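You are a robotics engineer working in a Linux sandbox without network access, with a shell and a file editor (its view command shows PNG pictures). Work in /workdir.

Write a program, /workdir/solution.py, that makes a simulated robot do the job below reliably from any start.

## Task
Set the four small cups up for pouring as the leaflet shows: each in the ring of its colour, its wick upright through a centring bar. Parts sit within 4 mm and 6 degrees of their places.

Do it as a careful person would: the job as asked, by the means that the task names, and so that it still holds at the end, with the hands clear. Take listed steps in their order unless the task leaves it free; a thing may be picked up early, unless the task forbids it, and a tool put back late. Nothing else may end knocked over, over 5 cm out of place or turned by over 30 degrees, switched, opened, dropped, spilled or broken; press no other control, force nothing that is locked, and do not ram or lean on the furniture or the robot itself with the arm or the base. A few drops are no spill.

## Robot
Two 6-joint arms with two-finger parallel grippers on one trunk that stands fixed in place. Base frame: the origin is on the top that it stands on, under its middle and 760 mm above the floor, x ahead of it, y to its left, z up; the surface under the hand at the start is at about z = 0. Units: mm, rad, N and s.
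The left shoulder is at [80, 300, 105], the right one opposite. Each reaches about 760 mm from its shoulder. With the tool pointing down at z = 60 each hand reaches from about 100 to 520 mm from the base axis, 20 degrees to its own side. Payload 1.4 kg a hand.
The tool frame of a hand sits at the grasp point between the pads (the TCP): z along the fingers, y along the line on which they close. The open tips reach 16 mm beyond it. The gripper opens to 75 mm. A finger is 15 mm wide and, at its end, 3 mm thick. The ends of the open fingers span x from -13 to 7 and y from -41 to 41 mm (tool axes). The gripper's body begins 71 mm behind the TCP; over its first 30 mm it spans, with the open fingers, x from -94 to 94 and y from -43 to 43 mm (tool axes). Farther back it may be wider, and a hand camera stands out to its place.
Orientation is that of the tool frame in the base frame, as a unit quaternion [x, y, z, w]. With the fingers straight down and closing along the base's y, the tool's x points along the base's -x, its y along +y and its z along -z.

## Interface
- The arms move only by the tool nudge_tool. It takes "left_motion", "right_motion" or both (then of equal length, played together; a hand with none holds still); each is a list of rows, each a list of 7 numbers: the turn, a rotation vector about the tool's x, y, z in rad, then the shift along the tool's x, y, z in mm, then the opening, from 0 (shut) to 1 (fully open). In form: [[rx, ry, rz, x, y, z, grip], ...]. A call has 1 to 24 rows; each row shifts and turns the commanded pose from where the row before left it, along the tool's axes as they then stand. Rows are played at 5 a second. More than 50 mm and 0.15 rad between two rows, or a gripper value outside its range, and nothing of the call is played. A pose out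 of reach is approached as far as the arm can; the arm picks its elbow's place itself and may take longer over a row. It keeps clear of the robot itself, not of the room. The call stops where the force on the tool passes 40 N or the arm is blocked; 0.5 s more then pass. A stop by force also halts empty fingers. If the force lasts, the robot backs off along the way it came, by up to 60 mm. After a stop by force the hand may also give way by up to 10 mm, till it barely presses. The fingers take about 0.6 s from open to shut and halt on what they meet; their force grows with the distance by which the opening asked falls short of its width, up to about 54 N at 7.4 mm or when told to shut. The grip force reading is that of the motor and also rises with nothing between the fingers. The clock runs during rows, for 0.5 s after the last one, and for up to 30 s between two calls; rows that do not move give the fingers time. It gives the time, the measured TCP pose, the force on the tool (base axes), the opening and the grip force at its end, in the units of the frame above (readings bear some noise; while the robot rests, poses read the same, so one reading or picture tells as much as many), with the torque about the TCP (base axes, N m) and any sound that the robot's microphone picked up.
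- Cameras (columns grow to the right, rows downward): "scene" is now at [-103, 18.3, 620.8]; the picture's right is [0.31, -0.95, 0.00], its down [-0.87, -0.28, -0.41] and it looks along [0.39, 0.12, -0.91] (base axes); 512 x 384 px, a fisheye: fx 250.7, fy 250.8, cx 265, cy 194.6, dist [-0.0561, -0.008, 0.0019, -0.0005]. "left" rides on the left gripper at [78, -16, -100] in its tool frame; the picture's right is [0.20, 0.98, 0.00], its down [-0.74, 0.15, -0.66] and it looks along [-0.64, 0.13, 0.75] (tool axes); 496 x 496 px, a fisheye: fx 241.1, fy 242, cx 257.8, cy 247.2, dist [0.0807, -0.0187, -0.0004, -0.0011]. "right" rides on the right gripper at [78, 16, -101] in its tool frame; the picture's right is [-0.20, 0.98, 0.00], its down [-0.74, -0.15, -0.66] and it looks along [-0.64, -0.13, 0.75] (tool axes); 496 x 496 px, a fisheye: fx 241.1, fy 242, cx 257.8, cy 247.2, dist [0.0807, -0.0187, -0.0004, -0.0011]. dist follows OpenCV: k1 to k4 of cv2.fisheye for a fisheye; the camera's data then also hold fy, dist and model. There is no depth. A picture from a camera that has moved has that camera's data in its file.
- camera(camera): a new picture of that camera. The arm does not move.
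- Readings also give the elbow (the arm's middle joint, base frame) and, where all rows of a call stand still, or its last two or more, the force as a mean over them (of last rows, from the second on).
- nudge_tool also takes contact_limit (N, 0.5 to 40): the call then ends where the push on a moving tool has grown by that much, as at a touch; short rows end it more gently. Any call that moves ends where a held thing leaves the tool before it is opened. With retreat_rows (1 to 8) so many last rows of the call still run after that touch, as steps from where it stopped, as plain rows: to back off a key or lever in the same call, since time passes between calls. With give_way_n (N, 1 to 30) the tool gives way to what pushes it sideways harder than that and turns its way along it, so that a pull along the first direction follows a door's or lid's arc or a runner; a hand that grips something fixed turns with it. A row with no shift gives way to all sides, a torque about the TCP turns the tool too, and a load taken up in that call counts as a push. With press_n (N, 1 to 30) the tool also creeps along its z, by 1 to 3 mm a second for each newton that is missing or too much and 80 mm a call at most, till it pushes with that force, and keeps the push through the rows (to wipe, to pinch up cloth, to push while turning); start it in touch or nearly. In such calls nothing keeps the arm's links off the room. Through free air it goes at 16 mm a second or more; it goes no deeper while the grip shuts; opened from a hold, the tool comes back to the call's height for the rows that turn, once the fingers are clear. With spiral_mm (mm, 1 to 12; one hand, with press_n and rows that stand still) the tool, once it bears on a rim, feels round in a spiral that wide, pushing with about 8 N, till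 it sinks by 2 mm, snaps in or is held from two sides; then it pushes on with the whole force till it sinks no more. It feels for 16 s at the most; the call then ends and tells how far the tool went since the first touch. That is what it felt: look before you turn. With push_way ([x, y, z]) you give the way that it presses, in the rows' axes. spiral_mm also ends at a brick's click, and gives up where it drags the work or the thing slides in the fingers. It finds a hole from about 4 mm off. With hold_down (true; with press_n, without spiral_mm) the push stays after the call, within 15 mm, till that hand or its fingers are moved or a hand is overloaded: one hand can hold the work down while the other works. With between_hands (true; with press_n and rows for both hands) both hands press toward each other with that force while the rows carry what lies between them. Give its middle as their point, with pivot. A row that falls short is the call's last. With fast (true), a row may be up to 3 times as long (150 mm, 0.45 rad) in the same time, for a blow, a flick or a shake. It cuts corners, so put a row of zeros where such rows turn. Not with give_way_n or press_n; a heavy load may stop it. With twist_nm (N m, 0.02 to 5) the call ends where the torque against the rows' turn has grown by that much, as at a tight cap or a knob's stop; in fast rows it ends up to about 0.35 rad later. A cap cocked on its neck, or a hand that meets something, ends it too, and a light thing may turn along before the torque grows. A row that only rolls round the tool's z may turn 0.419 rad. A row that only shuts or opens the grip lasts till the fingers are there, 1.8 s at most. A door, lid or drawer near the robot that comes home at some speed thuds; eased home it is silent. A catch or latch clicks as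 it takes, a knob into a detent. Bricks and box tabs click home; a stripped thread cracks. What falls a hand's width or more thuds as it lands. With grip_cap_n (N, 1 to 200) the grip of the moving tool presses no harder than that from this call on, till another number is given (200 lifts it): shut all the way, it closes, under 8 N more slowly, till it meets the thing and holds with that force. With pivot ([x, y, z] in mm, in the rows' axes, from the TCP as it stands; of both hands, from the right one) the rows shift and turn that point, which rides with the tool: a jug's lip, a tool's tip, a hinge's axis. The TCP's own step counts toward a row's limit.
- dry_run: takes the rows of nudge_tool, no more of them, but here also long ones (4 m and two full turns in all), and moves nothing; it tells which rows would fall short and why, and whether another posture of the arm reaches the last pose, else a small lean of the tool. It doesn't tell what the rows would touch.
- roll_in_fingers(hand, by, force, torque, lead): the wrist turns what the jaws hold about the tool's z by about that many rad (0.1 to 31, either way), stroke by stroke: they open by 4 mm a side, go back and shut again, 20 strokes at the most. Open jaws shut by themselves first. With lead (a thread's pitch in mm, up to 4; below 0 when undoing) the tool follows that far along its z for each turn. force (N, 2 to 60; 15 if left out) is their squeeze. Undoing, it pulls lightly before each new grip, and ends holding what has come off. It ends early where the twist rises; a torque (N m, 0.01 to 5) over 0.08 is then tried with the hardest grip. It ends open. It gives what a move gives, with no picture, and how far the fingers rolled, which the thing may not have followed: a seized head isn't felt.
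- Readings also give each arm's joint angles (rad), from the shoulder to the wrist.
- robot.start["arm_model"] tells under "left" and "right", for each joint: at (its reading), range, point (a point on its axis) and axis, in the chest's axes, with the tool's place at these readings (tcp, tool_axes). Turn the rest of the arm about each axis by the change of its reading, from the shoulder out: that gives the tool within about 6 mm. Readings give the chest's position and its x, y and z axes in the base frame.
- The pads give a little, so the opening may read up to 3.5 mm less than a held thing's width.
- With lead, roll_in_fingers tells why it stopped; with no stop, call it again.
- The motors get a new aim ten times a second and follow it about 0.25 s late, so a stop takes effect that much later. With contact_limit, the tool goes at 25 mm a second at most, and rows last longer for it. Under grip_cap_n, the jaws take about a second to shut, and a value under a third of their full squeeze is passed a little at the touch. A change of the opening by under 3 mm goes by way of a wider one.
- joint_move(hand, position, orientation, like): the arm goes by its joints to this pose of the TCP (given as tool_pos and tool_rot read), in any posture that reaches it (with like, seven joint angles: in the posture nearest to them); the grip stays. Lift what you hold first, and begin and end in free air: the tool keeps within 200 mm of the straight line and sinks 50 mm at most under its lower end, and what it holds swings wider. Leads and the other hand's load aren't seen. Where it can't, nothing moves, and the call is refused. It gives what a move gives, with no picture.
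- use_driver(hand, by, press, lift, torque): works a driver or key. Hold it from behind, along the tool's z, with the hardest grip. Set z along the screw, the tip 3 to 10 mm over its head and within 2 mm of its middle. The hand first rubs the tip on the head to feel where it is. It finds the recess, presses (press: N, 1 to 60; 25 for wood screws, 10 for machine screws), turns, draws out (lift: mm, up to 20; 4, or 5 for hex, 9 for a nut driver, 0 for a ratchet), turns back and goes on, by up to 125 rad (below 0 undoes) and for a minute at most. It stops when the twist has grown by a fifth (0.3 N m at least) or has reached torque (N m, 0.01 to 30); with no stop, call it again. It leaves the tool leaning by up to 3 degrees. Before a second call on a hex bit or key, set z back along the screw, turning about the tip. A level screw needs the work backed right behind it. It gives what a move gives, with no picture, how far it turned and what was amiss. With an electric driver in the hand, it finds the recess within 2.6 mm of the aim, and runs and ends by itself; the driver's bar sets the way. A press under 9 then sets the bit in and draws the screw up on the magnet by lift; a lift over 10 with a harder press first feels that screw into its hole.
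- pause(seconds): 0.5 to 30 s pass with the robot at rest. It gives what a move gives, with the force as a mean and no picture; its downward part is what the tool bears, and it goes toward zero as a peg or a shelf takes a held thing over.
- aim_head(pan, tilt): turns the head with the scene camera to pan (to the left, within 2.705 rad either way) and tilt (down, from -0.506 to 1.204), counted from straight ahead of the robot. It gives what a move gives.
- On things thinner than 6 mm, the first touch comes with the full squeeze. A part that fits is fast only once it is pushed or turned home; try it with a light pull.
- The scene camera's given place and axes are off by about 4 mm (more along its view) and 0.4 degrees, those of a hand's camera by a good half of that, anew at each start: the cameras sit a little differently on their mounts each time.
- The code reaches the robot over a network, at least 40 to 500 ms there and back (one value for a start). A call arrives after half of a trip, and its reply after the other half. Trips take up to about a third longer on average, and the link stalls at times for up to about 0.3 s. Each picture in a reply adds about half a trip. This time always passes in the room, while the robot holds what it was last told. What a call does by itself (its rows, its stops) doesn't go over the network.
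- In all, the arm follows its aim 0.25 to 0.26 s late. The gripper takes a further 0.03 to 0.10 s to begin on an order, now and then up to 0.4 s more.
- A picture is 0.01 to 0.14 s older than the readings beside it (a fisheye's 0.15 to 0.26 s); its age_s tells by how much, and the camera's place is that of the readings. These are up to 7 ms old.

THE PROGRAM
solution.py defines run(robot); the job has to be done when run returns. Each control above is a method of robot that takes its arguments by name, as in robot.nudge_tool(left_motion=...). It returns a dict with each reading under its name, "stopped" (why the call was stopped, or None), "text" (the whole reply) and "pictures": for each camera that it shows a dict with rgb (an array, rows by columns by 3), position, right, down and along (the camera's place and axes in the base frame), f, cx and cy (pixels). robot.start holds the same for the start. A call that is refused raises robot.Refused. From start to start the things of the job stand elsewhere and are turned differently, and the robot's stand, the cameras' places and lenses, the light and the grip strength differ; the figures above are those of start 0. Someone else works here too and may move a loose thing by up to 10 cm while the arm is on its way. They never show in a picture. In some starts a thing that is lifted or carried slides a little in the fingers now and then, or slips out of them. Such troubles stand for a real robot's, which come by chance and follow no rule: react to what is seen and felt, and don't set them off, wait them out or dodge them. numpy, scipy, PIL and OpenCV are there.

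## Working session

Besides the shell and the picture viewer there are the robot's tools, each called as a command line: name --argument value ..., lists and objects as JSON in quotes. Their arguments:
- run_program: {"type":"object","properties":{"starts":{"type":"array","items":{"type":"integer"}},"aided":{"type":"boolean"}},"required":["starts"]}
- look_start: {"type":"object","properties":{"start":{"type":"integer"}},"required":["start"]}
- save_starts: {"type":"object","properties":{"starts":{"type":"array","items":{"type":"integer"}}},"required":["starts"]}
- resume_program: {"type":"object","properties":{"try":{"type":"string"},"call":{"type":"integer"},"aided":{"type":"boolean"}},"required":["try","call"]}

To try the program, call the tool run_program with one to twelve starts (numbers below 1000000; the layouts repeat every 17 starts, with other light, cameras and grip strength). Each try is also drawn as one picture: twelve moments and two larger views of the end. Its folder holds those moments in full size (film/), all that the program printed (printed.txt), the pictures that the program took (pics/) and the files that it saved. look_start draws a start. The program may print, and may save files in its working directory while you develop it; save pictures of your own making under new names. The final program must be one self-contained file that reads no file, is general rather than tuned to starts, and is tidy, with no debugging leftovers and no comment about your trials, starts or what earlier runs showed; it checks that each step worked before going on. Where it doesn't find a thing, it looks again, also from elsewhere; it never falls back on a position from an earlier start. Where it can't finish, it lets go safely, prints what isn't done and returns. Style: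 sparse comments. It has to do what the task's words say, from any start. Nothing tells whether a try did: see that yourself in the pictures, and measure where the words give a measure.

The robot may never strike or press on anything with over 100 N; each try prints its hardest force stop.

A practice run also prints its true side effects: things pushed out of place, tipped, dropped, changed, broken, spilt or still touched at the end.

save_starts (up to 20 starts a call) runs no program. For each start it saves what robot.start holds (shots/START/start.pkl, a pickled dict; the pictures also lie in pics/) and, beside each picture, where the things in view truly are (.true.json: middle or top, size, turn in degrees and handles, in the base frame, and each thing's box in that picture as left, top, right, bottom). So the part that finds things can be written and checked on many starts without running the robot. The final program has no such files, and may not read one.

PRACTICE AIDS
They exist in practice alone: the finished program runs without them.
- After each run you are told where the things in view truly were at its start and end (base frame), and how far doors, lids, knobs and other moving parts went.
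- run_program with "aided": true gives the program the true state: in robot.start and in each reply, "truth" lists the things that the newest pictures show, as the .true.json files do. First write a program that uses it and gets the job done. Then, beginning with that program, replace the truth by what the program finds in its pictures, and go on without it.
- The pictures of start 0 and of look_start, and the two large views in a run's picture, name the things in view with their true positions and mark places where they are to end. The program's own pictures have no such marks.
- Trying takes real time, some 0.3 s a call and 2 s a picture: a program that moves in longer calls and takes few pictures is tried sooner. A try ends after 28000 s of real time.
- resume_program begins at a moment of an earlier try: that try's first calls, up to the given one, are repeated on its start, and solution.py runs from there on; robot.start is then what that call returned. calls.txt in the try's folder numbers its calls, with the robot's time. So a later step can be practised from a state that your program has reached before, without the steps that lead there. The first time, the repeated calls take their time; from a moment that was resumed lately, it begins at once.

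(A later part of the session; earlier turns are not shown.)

```bash
cd /workdir; cat dev/base.py; cat dev/t3.py; cat dev/t4.py; cat dev/ex4.py
```

```text
import numpy as np, cv2, pickle, json
from scipy.spatial.transform import Rotation as Rot

def rv(v): return Rot.from_rotvec(v).as_matrix()
def unit(v):
    v=np.asarray(v,float); return v/np.linalg.norm(v,axis=-1,keepdims=True)
def pose(R,p):
    T=np.eye(4); T[:3,:3]=R; T[:3,3]=p; return T
def read_pose(r,h): return pose(Rot.from_quat(r[h+'_tool_rot']).as_matrix(), r[h+'_tool_pos'])
DOWN=np.diag([-1.,1,-1])
def tool_R(yaw,pitch=0,roll=0):
    return rv([0,0,np.radians(yaw)])@rv([0,-np.radians(pitch),0])@DOWN@rv([0,0,np.radians(roll)])
class Kin:
    def __init__(s,start,h):
        m=start['arm_model'][h]; k=[0,1,3,4,5,6]
        c=np.array(start['chest position'],float)
        s.at=np.array(m['at'])[k]; s.rng=np.array(m['range'])[k]
        s.pt=np.array(m['point'])[k]+c; s.ax=unit(np.array(m['axis'])[k])
        U,_,V=np.linalg.svd(np.array(m['tool_axes']).T)
        s.T0=pose(U@V,np.array(m['tcp'])+c)
    def fk(s,q,jac=False):
        T=np.eye(4); P=[];A=[]
        for i in range(6):
            P.append(T[:3,:3]@s.pt[i]+T[:3,3]); A.append(T[:3,:3]@s.ax[i])
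            R=cv2.Rodrigues(s.ax[i]*(q[i]-s.at[i]))[0]
            T=T@pose(R,s.pt[i]-R@s.pt[i])
        T=T@s.T0
        if not jac: return T
        P=np.array(P);A=np.array(A)
        return T,np.vstack([np.cross(A,T[:3,3]-P).T,A.T]),P
    def ik(s,T,q0=None):
        q=np.array(s.at if q0 is None else q0,float)
        for it in range(60):
            F,J,_=s.fk(q,True)
            e=np.r_[T[:3,3]-F[:3,3],200*cv2.Rodrigues(T[:3,:3]@F[:3,:3].T)[0].ravel()]
            if np.linalg.norm(e)<0.02: break
            J[3:]*=200
            d=np.linalg.solve(J.T@J+25*np.eye(6),J.T@e)
            q+=d*min(1,0.4/np.abs(d).max())
        m=np.min(np.r_[q-s.rng[:,0],s.rng[:,1]-q])
        return q,(m if np.linalg.norm(e)<0.5 else -9)
def cam_T(p): 
    U,_,V=np.linalg.svd(np.array([p['right'],p['down'],p['along']]).T)
    return pose(U@V,p['position'])
def project(p,X,T=None):
    T=cam_T(p) if T is None else T
    c=(np.asarray(X,float)-T[:3,3])@T[:3,:3]
    r=np.hypot(c[...,0],c[...,1])+1e-9; t=np.arctan2(r,c[...,2]); k=p['dist']; t2=t*t
    d=t*(1+t2*(k[0]+t2*(k[1]+t2*(k[2]+t2*k[3]))))/r
    return np.stack([p['cx']+p['f']*d*c[...,0],p['cy']+p['fy']*d*c[...,1]],-1)
def rays(p,uv,T=None):
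    T=cam_T(p) if T is None else T
    uv=np.asarray(uv,float); x=(uv[...,0]-p['cx'])/p['f']; y=(uv[...,1]-p['cy'])/p['fy']
    d=np.hypot(x,y)+1e-9; t=d.copy(); k=p['dist']
    for _ in range(10):
        t2=t*t; t=d/(1+t2*(k[0]+t2*(k[1]+t2*(k[2]+t2*k[3]))))
    s=np.sin(t)/d
    return np.stack([x*s,y*s,np.cos(t)],-1)@T[:3,:3].T
def on_z(p,uv,z,T=None):
    T=cam_T(p) if T is None else T
    r=rays(p,uv,T); return T[:3,3]+r*((z-T[2,3])/r[...,2])[...,None]
def ortho(p,z,x0,x1,y0,y1,res,T=None):
    xs=np.arange(x1,x0,-res); ys=np.arange(y1,y0,-res)
    X,Y=np.meshgrid(xs,ys,indexing='ij')
    uv=project(p,np.stack([X,Y,X*0+z],-1),T).astype(np.float32)
    return cv2.remap(p['rgb'],uv[...,0],uv[...,1],cv2.INTER_CUBIC)
from base import *
from scipy.optimize import least_squares
from scipy.ndimage import map_coordinates, gaussian_filter1d
np.set_printoptions(precision=2,suppress=True,linewidth=200)
def feats(rgb):
    f=rgb.astype(np.float32); R,G,B=f[...,0],f[...,1],f[...,2]; s=R+G+B+30
    return dict(pink=(R+B-2*G)/s*1.6,green=(2*G-R-B)/s,blue=(B-R)/s*.7,orange=(R-B)/s*1.2)
def masks(rgb):
    h,s,v=cv2.split(cv2.cvtColor(cv2.GaussianBlur(rgb,(3,3),0),cv2.COLOR_RGB2HSV).astype(int))
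    return dict(pink=(h>150)&(h<174)&(s>50)&(v>70),green=(h>32)&(h<60)&(s>110)&(v>60),blue=(h>88)&(h<108)&(s>150)&(v>70),orange=(h>12)&(h<28)&(s>160)&(v>110))
RINGS=dict(orange=(-1,1),blue=(1,1),green=(-1,-1),pink=(1,-1))
def delta(x): return pose(rv(x[3:6]),x[:3])
a=np.linspace(0,2*np.pi,48,endpoint=False); C=np.c_[np.cos(a),np.sin(a),0*a]; Tn=np.c_[-np.sin(a),np.cos(a),0*a]
def ap(T,P): return P@T[:3,:3].T+T[:3,3]
def search(F,uv,n,L):
    t=np.arange(-L,L+.01,.5); P=uv[:,None]+n[:,None]*t[:,None]
    pr=map_coordinates(F,[P[...,1],P[...,0]],order=1,mode='nearest')
    g=-gaussian_filter1d(pr,1.6,axis=1,order=1,mode='nearest')*2
    k=np.clip(np.argmax(g,1),1,len(t)-2); i=np.arange(len(k)); a,b,c=g[i,k-1],g[i,k],g[i,k+1]
    d=np.clip((a-c)/(2*(a-2*b+c)-1e-9),-1,1)
    return uv+n*(t[k]+d*.5)[:,None],b
def fitjig(p,Tj,sp=45,ro=35,free=False,dbg=None):
    F=feats(p['rgb']); M=masks(p['rgb']); T0=cam_T(p)
    best=(-1,)
    Mb={c:cv2.GaussianBlur(M[c].astype(np.float32),(0,0),2) for c in M}
    pts={c:ap(Tj,C[::2]*31+[sp*RINGS[c][0],sp*RINGS[c][1],0]) for c in RINGS}
    for rx in np.radians(np.arange(-8,8.1,1)):
        for ry in np.radians(np.arange(-8,8.1,1)):
            T=T0@pose(rv([rx,ry,0]),[0,0,0]); sc=0
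            for c in RINGS:
                uv=project(p,pts[c],T); sc+=map_coordinates(Mb[c],[uv[:,1],uv[:,0]],order=0).sum()
            if sc>best[0]: best=(sc,T)
    T=best[1]
    for L in (10,6,4,2.5,2.5):
        PP=[];MM=[];NN=[]
        for c in RINGS:
            o=np.array([*RINGS[c],0]); P=ap(Tj,C*ro+o*sp); uv=project(p,P,T)
            t=unit(project(p,ap(Tj,C*ro+o*sp+Tn*.1),T)-uv); n=np.c_[t[:,1],-t[:,0]]
            n*=np.sign(((project(p,ap(Tj,C*(ro+.1)+o*sp),T)-uv)*n).sum(1))[:,None]
            m,g=search(F[c],uv,n,L); ins=m-n*2.5; out=m+n*2.5
            ok=(g>0.04)&(map_coordinates(M[c].astype(float),ins.T[::-1],order=0)>0)&(map_coordinates(p['rgb'][...,0],out.T[::-1],order=0)>100)
            PP.append(np.c_[C,np.tile(o,(len(C),1))][ok]);MM.append(m[ok]);NN.append(n[ok])
        PP=np.vstack(PP);MM=np.vstack(MM);NN=np.vstack(NN)
        def res(x): return np.r_[((project(p,ap(Tj,PP[:,:3]*(ro+x[6])+PP[:,3:]*sp),T@delta(x))-MM)*NN).sum(1),x[:3]/30,x[6]*(.01 if free and L<5 else 100)]
        r=least_squares(res,np.zeros(7),loss='soft_l1',f_scale=L/8,x_scale=[1,1,1,.01,.01,.01,1]); T=T@delta(r.x); ro+=r.x[6]
    e=r.fun[:-4]
    if dbg is not None:
        im=cv2.resize(p['rgb'][...,::-1],None,fx=2,fy=2)
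        for m in MM: cv2.circle(im,tuple(np.round(m*2+.5).astype(int)),1,(0,0,255),-1)
        dbg.append(im)
    return T,ro,len(e),np.median(abs(e)),np.sqrt(np.diag(np.linalg.inv(r.jac.T@r.jac)))*.3
if __name__=='__main__':
  for run in ('006_start1','006_start16'):
    L=pickle.load(open(f'../runs/{run}/log.pkl','rb'))
    jig=[t for t in L['start']['truth'] if t['name']=='pouring jig'][0]
    Tj=pose(rv([0,0,np.radians(jig['yaw'])]),[*jig['centre'][:2],28])
    out=[];dbg=[]
    for e in L['rec']:
        if e['p'] is None: continue
        T,ro,n,med,sd=fitjig(e['p'],Tj,free=True,dbg=dbg); T0=cam_T(e['p'])
        h=e['h']; Tt=read_pose(e['r'],h); E=T@np.linalg.inv(T0)
        if run.endswith('t1'): print(h[0],'ro %.2f n %d med %.2f'%(ro,n,med),'cam',T[:3,3]-T0[:3,3],'tcp',(E@Tt)[:3,3]-Tt[:3,3],'rot',np.degrees(Rot.from_matrix(E[:3,:3]).as_rotvec()))
        out.append((e,T,n,med))
    pickle.dump(out,open(f'cal_{run}.pkl','wb'))
    cv2.imwrite('m.png',np.hstack(dbg[3:5]))
    for sp in (44,45,46): 
        T,ro,n,med,sd=fitjig(L['scene'],Tj,sp=sp,free=True); print(sp,ro,n,med,T[:3,3]-L['scene']['position'])
from t3 import *
import sys
for run in ('006_start1','006_start16'):
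    L=pickle.load(open(f'../runs/{run}/log.pkl','rb')); cal=pickle.load(open(f'cal_{run}.pkl','rb'))
    jig=[t for t in L['start']['truth'] if t['name']=='pouring jig'][0]
    Tj=pose(rv([0,0,np.radians(jig['yaw'])]),[*jig['centre'][:2],28])
    for h in ('left','right'):
        K=Kin(L['start'],h); D=[]
        X=np.linalg.inv(read_pose(L['start'],h))@cam_T(L['start']['pictures'][h])
        rec=[e for e in L['rec'] if e['h']==h]; cc=[c for c in cal if c[0]['h']==h]; qp=None; st=np.zeros(6); k=0
        Xs=[]
        for e in rec:
            q=np.array(e['r'][h+'_joint angles'])[[0,1,3,4,5,6]]; qc,_=K.ik(e['cmd'],q)
            if qp is not None: st=np.clip(st+(q-qp)/0.008,-1,1)
            qp=q
            if e['p'] is None: continue
            T=cc[k][1]; k+=1
            F,J,P=K.fk(q,True)
            Xs.append(np.linalg.inv(read_pose(e['r'],h))@cam_T(e['p']))
            # gravity torque proxy
            pts=[(P[1]+P[2])/2,(P[2]+P[3])/2,P[3],P[4],P[5]+F[:3,2]*50]; ms=[1.2,1.0,.4,.4,.9]; first=[1,2,3,4,5]
            tau=np.array([sum(m*np.dot(J[3:,j],np.cross(p-P[j],[0,0,-9.81e-3])) for p,m,f in zip(pts,ms,first) if f>=j) for j in range(6)])
            D.append((q,st.copy(),tau,np.linalg.inv(Tj)@T,qc-q))
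        print(run,h,'mount reading sd',np.std([x[:3,3] for x in Xs],0),np.mean([x[:3,3] for x in Xs],0))
        X=Xs[0].copy(); X[:3,3]=np.mean([x[:3,3] for x in Xs],0)
        def model(x,use):
            R=[]
            for q,st,tau,Tc,e in D:
                T=K.fk(q+x[:6]+use[0]*x[6:12]*st+use[1]*x[12:18]*tau+use[2]*x[28:34]*e*30)@X@delta(x[18:24])
                Tm=Tc.copy(); Tm[:3,3]*=x[27]+47/45; Tm=Tj@pose(rv([0,0,x[26]]),[x[24],x[25],0])@Tm
                # compare at the jig
                E=Tm@np.linalg.inv(T); c=Tj[:3,3]
                R.append(np.r_[ap(E,c)-c,Rot.from_matrix(E[:3,:3]).as_rotvec()*200])
            return np.array(R)
        pr=np.r_[[.04]*6,[.02]*6,[.005]*3,[.03]*3,2,2,2,.005,.005,.005,.3,.3,.005,.03,[.02]*6]
        for use in ((0,0,0),(1,0,0),(0,1,0),(1,1,0),(0,1,1)):
            r=least_squares(lambda x:np.r_[model(x,use).ravel(),x/pr*.7],np.zeros(34),x_scale=pr)
            x=r.x;print(use,'rms',model(x,use).std(0),'sp %.2f'%(47+45*x[27]))
            if use in((1,1,0),): print('   off',x[:6]*1e3,'bl',x[6:12]*1e3,'c',x[12:18]*1e3,'mount',x[18:21],x[21:24]*1e3)
np.set_printoptions(precision=2,suppress=True,linewidth=200)
class Arm:
    def __init__(s,robot,h,log):
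        s.r=robot;s.h=h;s.K=Kin(robot.start,h);s.log=log;s.read(robot.start);s.qc=s.q.copy();s.g=1.
        s.up=np.array([9,20,20,25,16,20])*1e-3; s.dn=-np.array([9,30,24,30,16,20])*1e-3
    def read(s,r): s.q=np.array(r[s.h+'_joint angles'])[[0,1,3,4,5,6]]
    def play(s,Q,tag,hold=1,**kw):
        rows=[];A=s.K.fk(s.qc);qp=s.qc
        for q in Q:
            B=s.K.fk(q);D=np.linalg.inv(A)@B
            n=int(np.ceil(max(1e-3,np.linalg.norm(D[:3,3])/44,Rot.from_matrix(D[:3,:3]).magnitude()/.135)))
            for i in range(n):
                B=s.K.fk(qp+(q-qp)*(i+1)/n);D=np.linalg.inv(A)@B;A=B
                rows.append([*map(float,Rot.from_matrix(D[:3,:3]).as_rotvec()),*map(float,D[:3,3]),s.g])
            qp=q
        rows+=[[0]*6+[s.g]]*hold;q0=s.q
        for i in range(0,len(rows),24):
            r=s.r.nudge_tool(**{s.h+'_motion':rows[i:i+24]},**kw)
            if r['stopped'] or 'short' in r['text']: print(tag,r['stopped'],[l for l in r['text'].split('\n') if 'short' in l])
        s.qc=Q[-1].copy();s.read(r);s.log.append(dict(h=s.h,tag=tag,q=s.q,qc=s.qc,Q=Q,q0=q0,r=r))
    def go(s,qt,tag,step=.1):
        d=qt-s.q;sg=np.where(abs(d)>.001,np.sign(d),0);off=np.where(sg>0,s.up,np.where(sg<0,s.dn,np.clip(s.qc-s.q,.7*s.dn,.7*s.up)))
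        n=int(np.ceil(abs(d).max()/step+1e-6));q0=s.q
        s.play([s.q+off*.8]+[s.q+d*(i+1)/n+off for i in range(n)],tag)
        s.log[-1]['qt']=qt
        m=s.q-q0;e=s.qc-s.q
        s.up=np.where((m>.002)&(sg>0),.3*s.up+.7*e,s.up);s.dn=np.where((m<-.002)&(sg<0),.3*s.dn+.7*e,s.dn)
    def pic(s):
        p=s.r.camera(camera=s.h);s.log[-1]['p']=p['pictures'][s.h];s.log[-1]['truth']=p.get('truth')
def run(robot):
    log=[];rng=np.random.default_rng(1)
    jig=[t for t in robot.start['truth'] if t['name']=='pouring jig'][0]; c=np.array(jig['centre'])
    A={h:Arm(robot,h,log) for h in ('left','right')}
    def scene():
        p=robot.camera(camera='scene');log.append(dict(h='scene',tag='scene',p=p['pictures']['scene'],truth=p['truth'],qs={h:A[h].q for h in A}))
    def polar(h,az,r,z,pit,roll=0):
        sy=300 if h=='left' else -300;a=np.radians(az)
        return A[h].K.ik(pose(tool_R(az,pit,roll),[60+r*np.cos(a),sy+r*np.sin(a),z]))[0]
    robot.aim_head(pan=0,tilt=1.0);scene()
    for h,sg in (('left',1),('right',-1)):
        a=A[h]
        for az in (-40,0,45,90):
            a.go(polar(h,sg*az,230,190,12),'survey');a.pic()
    scene()
    h='left' if c[1]>0 else 'right';a=A[h];sy=300 if h=='left' else -300
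    az=np.degrees(np.arctan2(c[1]-sy,c[0]-60));r=np.hypot(c[1]-sy,c[0]-60)
    a.go(polar(h,az,r,190,15),'via');a.go(polar(h,az,r+10,135,10),'via');scene()
    sg=np.array([1,-1,1,-1,1,1]);q=a.qc.copy()
    for k in [30,45,30,15,5,-5,-15,-22,-30,-38,-45,-30,-15,0,10,18,26,34,45]:
        a.play([q+sg*k*1e-3*np.array([.7,1,1,1,1,1.2])],'sweep');a.pic()
    a.g=.5
    for i in range(4):
        qt=polar(h,az+rng.normal()*2,r+rng.normal()*10,135,10)
        for k in range(3): a.go(qt,'servo%d'%k,.03)
        a.pic();a.g=[.25,0,.75,1][i]
    pickle.dump(dict(start=robot.start,log=log),open('log.pkl','wb'))
```

```bash
cd /workdir; cat dev/mont.py; cat dev/lay.py; python dev/lay.py | head -150; ls runs/007_start0/pics runs/004_start0/pics runs/005_start10/pics
```

```text
import sys,cv2,numpy as np,glob
out=sys.argv[1]; cols=int(sys.argv[2]); sc=float(sys.argv[3]); fs=sys.argv[4:]
ims=[]
for f in fs:
    im=cv2.imread(f)
    if 'scene' not in f and 'film' not in f and im.shape[:2]==(496,496): im=im[::-1,::-1].copy()
    im=cv2.resize(im,None,fx=sc,fy=sc,interpolation=cv2.INTER_CUBIC if sc>1 else cv2.INTER_AREA)
    cv2.putText(im,f.split('/')[-1][:-4],(3,14),0,0.5,(0,255,255),1); ims.append(im)
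H=max(i.shape[0] for i in ims);W=max(i.shape[1] for i in ims)
ims=[cv2.copyMakeBorder(i,0,H-i.shape[0],0,W-i.shape[1],0) for i in ims]
while len(ims)%cols: ims.append(ims[0]*0)
cv2.imwrite(out,np.vstack([np.hstack(ims[i:i+cols]) for i in range(0,len(ims),cols)]))
import json,glob
for s in range(17):
    T={}
    for c in ['scene','left','right']:
        for t in json.load(open(f'shots/{s}/pics/000_{c}.true.json'))['things']:
            T[(t['name'],tuple(t['centre']))]=t
    print('== start',s)
    for k in sorted(T):
        t=T[k]; print('  ',t['name'],t['centre'],t.get('size'),t.get('yaw'),t.get('tilt'),t.get('foot_top_z'))
== start 0
   casting cup board [309.0, 345.0, 5.0] [200.0, 260.0, 9.0] -96.0 0 [0.0, 9.0]
   left hot plate heat dial [523.0, -395.0, 43.0] None None None None
   pouring jig [256.0, 93.0, 14.0] [190.0, 190.0, 28.0] -91.0 0 [0.0, 28.0]
   short waxed wick [220.0, -198.0, 52.0] [20.0, 20.0, 86.0] -90.0 0 [9.0, 95.0]
   short waxed wick [280.0, -198.0, 52.0] [20.0, 20.0, 86.0] -90.0 0 [9.0, 95.0]
   short waxed wick [340.0, -198.0, 52.0] [20.0, 20.0, 86.0] -90.0 0 [9.0, 95.0]
   short waxed wick [400.0, -198.0, 52.0] [20.0, 20.0, 86.0] -90.0 0 [9.0, 95.0]
   small casting cup [201.0, 283.0, 40.0] [59.0, 59.0, 62.0] 160.0 0 [9.0, 71.0]
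   small casting cup [207.0, 380.0, 40.0] [59.0, 59.0, 62.0] 94.0 0 [9.0, 71.0]
   small casting cup [322.0, 265.0, 40.0] [59.0, 59.0, 62.0] -161.0 0 [9.0, 71.0]
   small casting cup [477.0, 359.0, 35.0] [59.0, 59.0, 62.0] -140.0 57 [-17.0, 86.0]
   steel wax pitcher [413.0, -426.0, 48.0] [134.0, 86.0, 95.0] 60.0 0 [0.0, 95.0]
   wick centring bar [197.0, -121.0, 15.0] [76.0, 16.0, 11.0] -139.0 0 [9.0, 20.0]
   wick centring bar [340.0, -70.0, 15.0] [76.0, 16.0, 11.0] -179.0 0 [9.0, 20.0]
   wick centring bar [420.0, -135.0, 15.0] [76.0, 16.0, 11.0] 58.0 0 [9.0, 20.0]
   wick centring bar [421.0, 75.0, 6.0] [76.0, 16.0, 11.0] 63.0 0 [0.0, 11.0]
== start 1
   casting cup board [307.0, 186.0, 5.0] [200.0, 260.0, 9.0] -91.0 0 [0.0, 9.0]
   craft stick [382.0, 415.0, 1.0] [113.0, 10.0, 2.0] -66.0 0 [0.0, 2.0]
   pouring jig [269.0, -35.0, 14.0] [190.0, 190.0, 28.0] -86.0 0 [0.0, 28.0]
   short waxed wick [220.0, -348.0, 52.0] [20.0, 20.0, 86.0] -90.0 0 [9.0, 95.0]
   short waxed wick [280.0, -348.0, 52.0] [20.0, 20.0, 86.0] -90.0 0 [9.0, 95.0]
   short waxed wick [340.0, -348.0, 52.0] [20.0, 20.0, 86.0] -90.0 0 [9.0, 95.0]
   short waxed wick [400.0, -348.0, 52.0] [20.0, 20.0, 86.0] -90.0 0 [9.0, 95.0]
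   small casting cup [212.0, 140.0, 40.0] [59.0, 59.0, 62.0] -133.0 0 [9.0, 71.0]
   small casting cup [270.0, 252.0, 40.0] [59.0, 59.0, 62.0] -50.0 0 [9.0, 71.0]
   small casting cup [403.0, 147.0, 40.0] [59.0, 59.0, 62.0] 24.0 0 [9.0, 71.0]
   small casting cup [424.0, 269.0, 40.0] [59.0, 59.0, 62.0] 34.0 0 [9.0, 71.0]
   wick bar board [310.0, -290.0, 5.0] [200.0, 260.0, 9.0] -90.0 0 [0.0, 9.0]
   wick centring bar [126.0, -182.0, 6.0] [76.0, 16.0, 11.0] 84.0 0 [0.0, 11.0]
   wick centring bar [280.0, -250.0, 15.0] [76.0, 16.0, 11.0] -95.0 0 [9.0, 20.0]
   wick centring bar [387.0, -382.0, 15.0] [76.0, 16.0, 11.0] 4.0 0 [9.0, 20.0]
   wick centring bar [487.0, -350.0, 6.0] [76.0, 16.0, 11.0] 40.0 0 [0.0, 11.0]
== start 2
   casting cup board [296.0, 377.0, 5.0] [200.0, 260.0, 9.0] -87.0 0 [0.0, 9.0]
   left hot plate heat dial [523.0, -395.0, 43.0] None None None None
   pouring jig [237.0, 119.0, 14.0] [190.0, 190.0, 28.0] -96.0 0 [0.0, 28.0]
   short waxed wick [220.0, -198.0, 52.0] [20.0, 20.0, 86.0] -90.0 0 [9.0, 95.0]
   short waxed wick [280.0, -198.0, 52.0] [20.0, 20.0, 86.0] -90.0 0 [9.0, 95.0]
   short waxed wick [340.0, -198.0, 52.0] [20.0, 20.0, 86.0] -90.0 0 [9.0, 95.0]
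   short waxed wick [400.0, -198.0, 52.0] [20.0, 20.0, 86.0] -90.0 0 [9.0, 95.0]
   small casting cup [173.0, 321.0, 40.0] [59.0, 59.0, 62.0] -33.0 0 [9.0, 71.0]
   small casting cup [193.0, 444.0, 40.0] [59.0, 59.0, 62.0] 110.0 0 [9.0, 71.0]
   small casting cup [329.0, 369.0, 40.0] [59.0, 59.0, 62.0] -50.0 0 [9.0, 71.0]
   small casting cup [474.0, 455.0, 25.0] [59.0, 59.0, 62.0] -85.0 83 [-20.0, 71.0]
   steel wax pitcher [413.0, -426.0, 48.0] [134.0, 86.0, 95.0] 60.0 0 [0.0, 95.0]
   wick centring bar [65.0, -103.0, 6.0] [76.0, 16.0, 11.0] 67.0 0 [0.0, 11.0]
   wick centring bar [202.0, -79.0, 15.0] [76.0, 16.0, 11.0] 18.0 0 [9.0, 20.0]
   wick centring bar [430.0, -141.0, 15.0] [76.0, 16.0, 11.0] -21.0 0 [9.0, 20.0]
   wick centring bar [506.0, -221.0, 6.0] [76.0, 16.0, 11.0] -24.0 0 [0.0, 11.0]
== start 3
   casting cup board [305.0, 378.0, 5.0] [200.0, 260.0, 9.0] -92.0 0 [0.0, 9.0]
   left hot plate heat dial [523.0, -395.0, 43.0] None None None None
   pouring jig [274.0, 117.0, 14.0] [190.0, 190.0, 28.0] -92.0 0 [0.0, 28.0]
   short waxed wick [232.0, -180.0, 52.0] [20.0, 20.0, 86.0] -88.0 0 [9.0, 95.0]
   short waxed wick [292.0, -178.0, 52.0] [20.0, 20.0, 86.0] -88.0 0 [9.0, 95.0]
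   short waxed wick [352.0, -176.0, 52.0] [20.0, 20.0, 86.0] -88.0 0 [9.0, 95.0]
   short waxed wick [412.0, -175.0, 52.0] [20.0, 20.0, 86.0] -88.0 0 [9.0, 95.0]
   small casting cup [183.0, 464.0, 40.0] [59.0, 59.0, 62.0] -157.0 0 [9.0, 71.0]
   small casting cup [334.0, 411.0, 40.0] [59.0, 59.0, 62.0] -110.0 0 [9.0, 71.0]
   small casting cup [382.0, 301.0, 40.0] [59.0, 59.0, 62.0] 169.0 0 [9.0, 71.0]
   small casting cup [491.0, 379.0, 25.0] [59.0, 59.0, 62.0] -26.0 83 [-10.0, 60.0]
   steel wax pitcher [413.0, -426.0, 48.0] [134.0, 86.0, 95.0] 60.0 0 [0.0, 95.0]
   wick centring bar [182.0, -124.0, 12.0] [76.0, 16.0, 11.0] -23.0 15 [-3.0, 28.0]
   wick centring bar [373.0, -265.0, 6.0] [76.0, 16.0, 11.0] 45.0 0 [0.0, 11.0]
   wick centring bar [428.0, -108.0, 15.0] [76.0, 16.0, 11.0] 67.0 0 [9.0, 20.0]
   wick centring bar [450.0, -229.0, 11.0] [76.0, 16.0, 11.0] 61.0 15 [-3.0, 26.0]
== start 4
   craft stick [297.0, 291.0, 1.0] [113.0, 10.0, 2.0] -90.0 0 [0.0, 2.0]
   craft stick [312.0, 269.0, 1.0] [113.0, 10.0, 2.0] -88.0 0 [0.0, 2.0]
   craft stick [337.0, 297.0, 1.0] [113.0, 10.0, 2.0] -81.0 0 [0.0, 2.0]
   craft stick [382.0, 265.0, 1.0] [113.0, 10.0, 2.0] -66.0 0 [0.0, 2.0]
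   pouring jig [241.0, -212.0, 14.0] [190.0, 190.0, 28.0] -87.0 0 [0.0, 28.0]
   short waxed wick [220.0, -498.0, 52.0] [20.0, 20.0, 86.0] -90.0 0 [9.0, 95.0]
   short waxed wick [280.0, -498.0, 52.0] [20.0, 20.0, 86.0] -90.0 0 [9.0, 95.0]
   short waxed wick [340.0, -498.0, 52.0] [20.0, 20.0, 86.0] -90.0 0 [9.0, 95.0]
   small casting cup [212.0, 12.0, 40.0] [59.0, 59.0, 62.0] 38.0 0 [9.0, 71.0]
   small casting cup [244.0, 146.0, 40.0] [59.0, 59.0, 62.0] 76.0 0 [9.0, 71.0]
   small casting cup [407.0, 234.0, 26.0] [59.0, 59.0, 62.0] -4.0 85 [-18.0, 70.0]
   small casting cup [459.0, 78.0, 36.0] [59.0, 59.0, 62.0] 29.0 17 [-5.0, 77.0]
   wick centring bar [68.0, -514.0, 6.0] [76.0, 16.0, 11.0] -56.0 0 [0.0, 11.0]
   wick centring bar [174.0, -461.0, 13.0] [76.0, 16.0, 11.0] 4.0 16 [-3.0, 29.0]
   wick centring bar [323.0, -554.0, 8.0] [76.0, 16.0, 11.0] -7.0 90 [0.0, 16.0]
   wick centring bar [494.0, -504.0, 6.0] [76.0, 16.0, 11.0] -55.0 0 [0.0, 11.0]
== start 5
   casting cup board [320.0, 347.0, 5.0] [200.0, 260.0, 9.0] -90.0 0 [0.0, 9.0]
   left hot plate heat dial [523.0, -395.0, 43.0] None None None None
   pouring jig [228.0, 105.0, 14.0] [190.0, 190.0, 28.0] -88.0 0 [0.0, 28.0]
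   short waxed wick [226.0, -218.0, 52.0] [20.0, 20.0, 86.0] -87.0 0 [9.0, 95.0]
   short waxed wick [286.0, -215.0, 52.0] [20.0, 20.0, 86.0] -87.0 0 [9.0, 95.0]
   short waxed wick [345.0, -211.0, 52.0] [20.0, 20.0, 86.0] -87.0 0 [9.0, 95.0]
   short waxed wick [405.0, -208.0, 52.0] [20.0, 20.0, 86.0] -87.0 0 [9.0, 95.0]
   small casting cup [274.0, 270.0, 40.0] [59.0, 59.0, 62.0] -120.0 0 [9.0, 71.0]
   small casting cup [356.0, 357.0, 40.0] [59.0, 59.0, 62.0] -93.0 0 [9.0, 71.0]
   small casting cup [382.0, 434.0, 40.0] [59.0, 59.0, 62.0] 7.0 0 [9.0, 71.0]
   steel wax pitcher [413.0, -426.0, 48.0] [134.0, 86.0, 95.0] 60.0 0 [0.0, 95.0]
   wick bar board [312.0, -155.0, 5.0] [200.0, 260.0, 9.0] -87.0 0 [0.0, 9.0]
   wick centring bar [181.0, -112.0, 15.0] [76.0, 16.0, 11.0] 67.0 0 [9.0, 20.0]
   wick centring bar [294.0, -170.0, 15.0] [76.0, 16.0, 11.0] 11.0 0 [9.0, 20.0]
   wick centring bar [433.0, -75.0, 15.0] [76.0, 16.0, 11.0] -161.0 0 [9.0, 20.0]
   wick centring bar [477.0, -238.0, 6.0] [76.0, 16.0, 11.0] -93.0 0 [0.0, 11.0]
== start 6
   craft stick [297.0, 291.0, 1.0] [113.0, 10.0, 2.0] -90.0 0 [0.0, 2.0]
   craft stick [312.0, 269.0, 1.0] [113.0, 10.0, 2.0] -88.0 0 [0.0, 2.0]
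   craft stick [337.0, 297.0, 1.0] [113.0, 10.0, 2.0] -81.0 0 [0.0, 2.0]
   craft stick [382.0, 265.0, 1.0] [113.0, 10.0, 2.0] -66.0 0 [0.0, 2.0]
   pouring jig [216.0, -165.0, 14.0] [190.0, 190.0, 28.0] -84.0 0 [0.0, 28.0]
   short waxed wick [216.0, -490.0, 52.0] [20.0, 20.0, 86.0] -91.0 0 [9.0, 95.0]
   short waxed wick [276.0, -492.0, 52.0] [20.0, 20.0, 86.0] -91.0 0 [9.0, 95.0]
   short waxed wick [336.0, -493.0, 52.0] [20.0, 20.0, 86.0] -91.0 0 [9.0, 95.0]
   small casting cup [146.0, -7.0, 25.0] [59.0, 59.0, 62.0] -82.0 83 [-9.0, 60.0]
   small casting cup [264.0, 135.0, 40.0] [59.0, 59.0, 62.0] 144.0 0 [9.0, 71.0]
   small casting cup [415.0, 147.0, 40.0] [59.0, 59.0, 62.0] -77.0 0 [9.0, 71.0]
   small casting cup [427.0, 56.0, 40.0] [59.0, 59.0, 62.0] 173.0 0 [9.0, 71.0]
   wick centring bar [27.0, -463.0, 6.0] [76.0, 16.0, 11.0] 101.0 0 [0.0, 11.0]
   wick centring bar [328.0, -412.0, 15.0] [76.0, 16.0, 11.0] -13.0 0 [9.0, 20.0]
   wick centring bar [405.0, -415.0, 15.0] [76.0, 16.0, 11.0] -82.0 0 [9.0, 20.0]
   wick centring bar [510.0, -418.0, 6.0] [76.0, 16.0, 11.0] 153.0 0 [0.0, 11.0]
== start 7
   craft stick [297.0, 291.0, 1.0] [113.0, 10.0, 2.0] -90.0 0 [0.0, 2.0]
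   craft stick [312.0, 269.0, 1.0] [113.0, 10.0, 2.0] -88.0 0 [0.0, 2.0]
   craft stick [337.0, 297.0, 1.0] [113.0, 10.0, 2.0] -81.0 0 [0.0, 2.0]
   craft stick [382.0, 265.0, 1.0] [113.0, 10.0, 2.0] -66.0 0 [0.0, 2.0]
   pouring jig [268.0, -169.0, 14.0] [190.0, 190.0, 28.0] -87.0 0 [0.0, 28.0]
   short waxed wick [220.0, -498.0, 52.0] [20.0, 20.0, 86.0] -90.0 0 [9.0, 95.0]
   short waxed wick [280.0, -498.0, 52.0] [20.0, 20.0, 86.0] -90.0 0 [9.0, 95.0]
   small casting cup [187.0, 207.0, 25.0] [59.0, 59.0, 62.0] 174.0 83 [-8.0, 59.0]
   small casting cup [273.0, 65.0, 40.0] [59.0, 59.0, 62.0] -82.0 0 [9.0, 71.0]
   small casting cup [366.0, 131.0, 40.0] [59.0, 59.0, 62.0] 171.0 0 [9.0, 71.0]
   small casting cup [389.0, -10.0, 40.0] [59.0, 59.0, 62.0] 65.0 0 [9.0, 71.0]
   steel wax pitcher [527.0, 306.0, 48.0] [134.0, 86.0, 95.0] 10.0 0 [0.0, 95.0]
   wick centring bar [39.0, -496.0, 6.0] [76.0, 16.0, 11.0] -46.0 0 [0.0, 11.0]
   wick centring bar [177.0, -420.0, 14.0] [76.0, 16.0, 11.0] -148.0 18 [-3.0, 31.0]
   wick centring bar [395.0, -415.0, 15.0] [76.0, 16.0, 11.0] 143.0 0 [9.0, 20.0]
   wick centring bar [489.0, -443.0, 6.0] [76.0, 16.0, 11.0] 136.0 0 [0.0, 11.0]
== start 8
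   casting cup board [292.0, 382.0, 5.0] [200.0, 260.0, 9.0] -91.0 0 [0.0, 9.0]
   pouring jig [249.0, 105.0, 14.0] [190.0, 190.0, 28.0] -75.0 0 [0.0, 28.0]
   short waxed wick [223.0, -241.0, 52.0] [20.0, 20.0, 86.0] -85.0 0 [9.0, 95.0]
   short waxed wick [282.0, -235.0, 52.0] [20.0, 20.0, 86.0] -85.0 0 [9.0, 95.0]
   short waxed wick [342.0, -230.0, 52.0] [20.0, 20.0, 86.0] -85.0 0 [9.0, 95.0]
   short waxed wick [402.0, -224.0, 52.0] [20.0, 20.0, 86.0] -85.0 0 [9.0, 95.0]
   small casting cup [174.0, 447.0, 40.0] [59.0, 59.0, 62.0] 11.0 0 [9.0, 71.0]
   small casting cup [301.0, 317.0, 40.0] [59.0, 59.0, 62.0] 163.0 0 [9.0, 71.0]
   small casting cup [403.0, 349.0, 40.0] [59.0, 59.0, 62.0] -13.0 0 [9.0, 71.0]
   small casting cup [408.0, 443.0, 40.0] [59.0, 59.0, 62.0] -150.0 0 [9.0, 71.0]
   steel wax pitcher [413.0, -426.0, 48.0] [134.0, 86.0, 95.0] 60.0 0 [0.0, 95.0]
   wick bar board [307.0, -175.0, 5.0] [200.0, 260.0, 9.0] -85.0 0 [0.0, 9.0]
   wick centring bar [187.0, -174.0, 15.0] [76.0, 16.0, 11.0] 82.0 0 [9.0, 20.0]
runs/004_start0/pics:
000_left.json
000_left.png
000_right.json
000_right.png
000_scene.json
000_scene.png
003_left.json
003_left.png
005_left.json
005_left.png
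008_left.json
008_left.png
010_left.json
010_left.png
012_left.json
012_left.png
015_left.json
015_left.png
017_left.json
017_left.png
019_left.json
019_left.png
022_left.json
022_left.png
024_left.json
024_left.png
026_right.json
026_right.png
029_right.json
029_right.png
031_right.json
031_right.png
033_right.json
033_right.png
035_right.json
035_right.png
038_right.json
038_right.png

runs/005_start10/pics:
000_left.json
000_left.png
000_right.json
000_right.png
000_scene.json
000_scene.png
002_right.json
002_right.png
004_right.json
004_right.png
007_right.json
007_right.png
009_right.json
009_right.png
012_right.json
012_right.png
014_right.json
014_right.png
016_left.json
016_left.png
019_left.json
019_left.png
021_left.json
021_left.png
024_left.json
024_left.png
026_left.json
026_left.png
029_right.json
029_right.png
030_left.json
030_left.png
032_right.json
032_right.png
033_left.json
033_left.png
036_scene.json
036_scene.png

runs/007_start0/pics:
000_left.json
000_left.png
000_right.json
000_right.png
000_scene.json
000_scene.png
002_scene.json
002_scene.png
004_left.json
004_left.png
006_left.json
006_left.png
009_left.json
009_left.png
011_left.json
011_left.png
014_right.json
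014_right.png
016_right.json
016_right.png
019_right.json
019_right.png
021_right.json
021_right.png
022_scene.json
022_scene.png
027_scene.json
027_scene.png
029_left.json
029_left.png
031_left.json
031_left.png
033_left.json
033_left.png
035_left.json
035_left.png
038_left.json
038_left.png
040_left.json
040_left.png
042_left.json
042_left.png
044_left.json
044_left.png
046_left.json
046_left.png
049_left.json
049_left.png
051_left.json
051_left.png
053_left.json
053_left.png
055_left.json
055_left.png
057_left.json
057_left.png
060_left.json
060_left.png
062_left.json
062_left.png
064_left.json
064_left.png
066_left.json
066_left.png
068_left.json
068_left.png
073_left.json
073_left.png
078_left.json
078_left.png
083_left.json
083_left.png
087_left.json
087_left.png
```

View /workdir/start0/pics/000_scene.png

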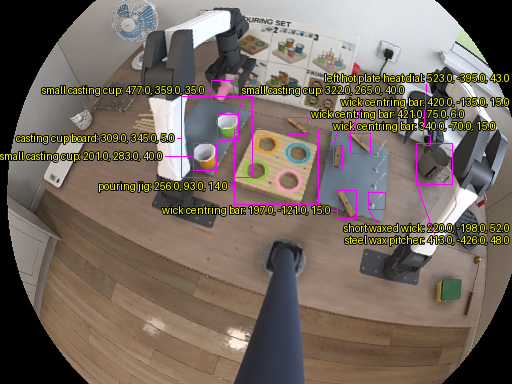

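```bash
cd /workdir; python dev/mont.py dev/m.png 3 1 runs/007_start{0,4,10,13,16,9}/pics/022_scene.png; python dev/mont.py dev/m2.png 4 0.8 runs/007_start{4,10}/pics/0{04,06,09}_left.png runs/007_start{4,10}/pics/0{14,16,19}_right.png; ls runs/007_start4/pics | head -30
```

```text
000_left.json
000_left.png
000_right.json
000_right.png
000_scene.json
000_scene.png
002_scene.json
002_scene.png
004_left.json
004_left.png
007_left.json
007_left.png
009_left.json
009_left.png
012_left.json
012_left.png
015_right.json
015_right.png
017_right.json
017_right.png
020_right.json
020_right.png
022_right.json
022_right.png
023_scene.json
023_scene.png
027_scene.json
027_scene.png
029_right.json
029_right.png[ WARN:0@0.026] global loadsave.cpp:275 findDecoder imread_('runs/007_start4/pics/022_scene.png'): can't open/read file: check file path/integrity
Traceback (most recent call last):
  File "/workdir/dev/mont.py", line 7, in <module>
    im=cv2.resize(im,None,fx=sc,fy=sc,interpolation=cv2.INTER_CUBIC if sc>1 else cv2.INTER_AREA)
cv2.error: OpenCV(4.12.0) /io/opencv/modules/imgproc/src/resize.cpp:4208: error: (-215:Assertion failed) !ssize.empty() in function 'resize'

[ WARN:0@0.024] global loadsave.cpp:275 findDecoder imread_('runs/007_start4/pics/006_left.png'): can't open/read file: check file path/integrity
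Traceback (most recent call last):
  File "/workdir/dev/mont.py", line 6, in <module>
    if 'scene' not in f and 'film' not in f and im.shape[:2]==(496,496): im=im[::-1,::-1].copy()
                                                ^^^^^^^^
AttributeError: 'NoneType' object has no attribute 'shape'
```

View /workdir/dev/m.png

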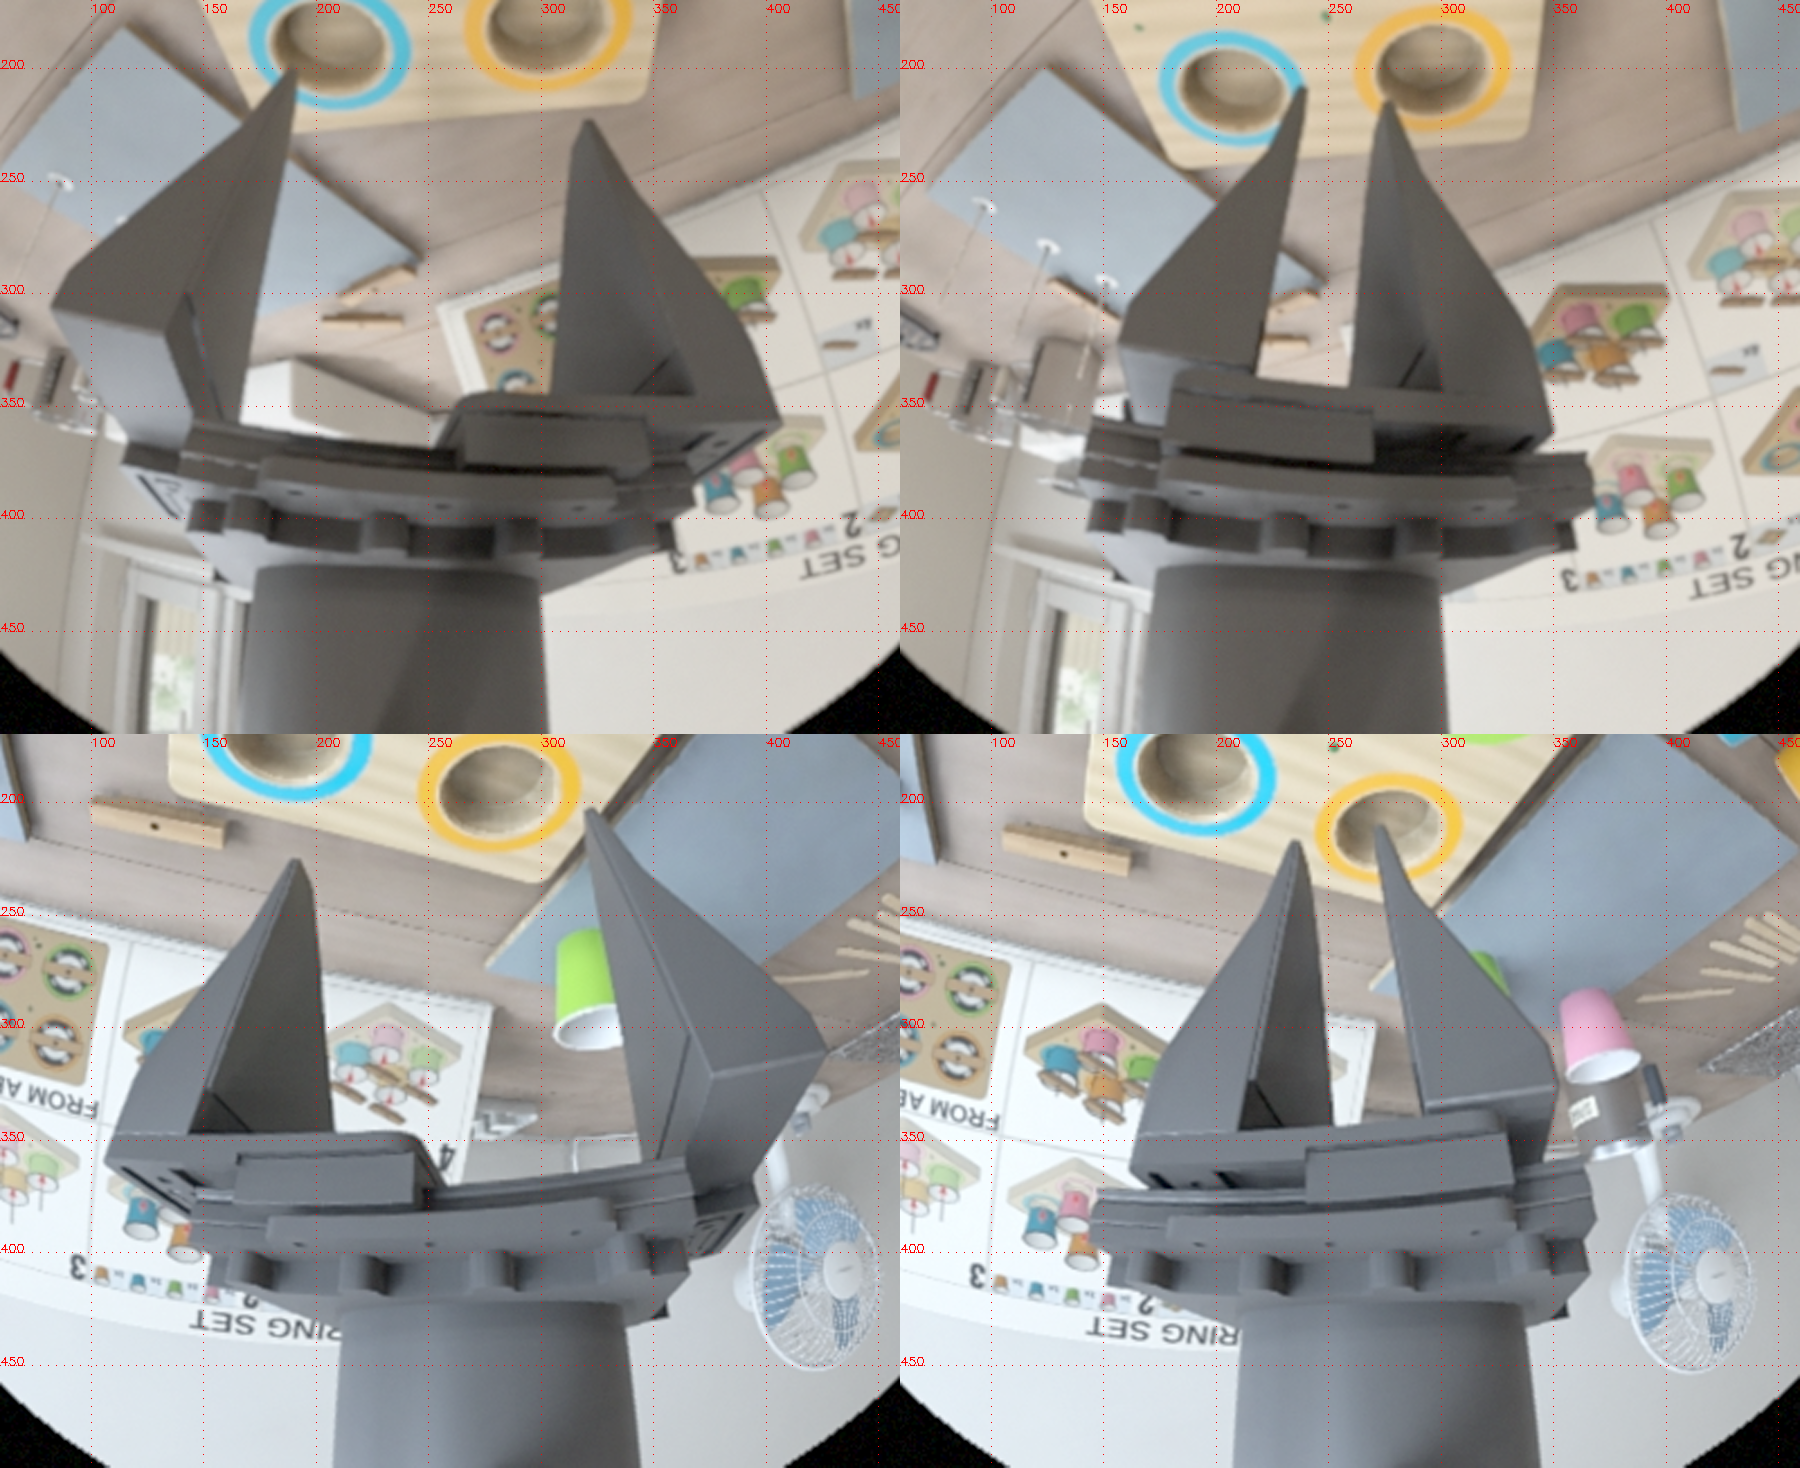

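```bash
cd /workdir; cat > dev/m7.py <<'E'
import pickle,sys,cv2,numpy as np
def mont(ims,cols,out,sc=1):
    ims=[cv2.resize(np.ascontiguousarray(i),None,fx=sc,fy=sc,interpolation=cv2.INTER_CUBIC if sc>1 else cv2.INTER_AREA) for i in ims]
    H=max(i.shape[0] for i in ims);W=max(i.shape[1] for i in ims)
    ims=[cv2.copyMakeBorder(i,0,H-i.shape[0],0,W-i.shape[1],0) for i in ims]
    while len(ims)%cols: ims.append(ims[0]*0)
    cv2.imwrite(out,np.vstack([np.hstack(ims[i:i+cols]) for i in range(0,len(ims),cols)])[...,::-1])
if __name__=='__main__':
    a=[];b=[]
    for s in (0,4,10,13,16,9):
        L=pickle.load(open(f'runs/007_start{s}/log.pkl','rb'))['log']
        a.append([e for e in L if e['tag']=='scene'][1]['p']['rgb'])
        if s in (4,10): b+=[e['p']['rgb'][::-1,::-1] for e in L if e['tag']=='survey' and 'p' in e]
    mont(a,3,'dev/m.png',1.2); mont(b,4,'dev/m2.png',.9)
E
python dev/m7.py
```

```text
(no output)
```

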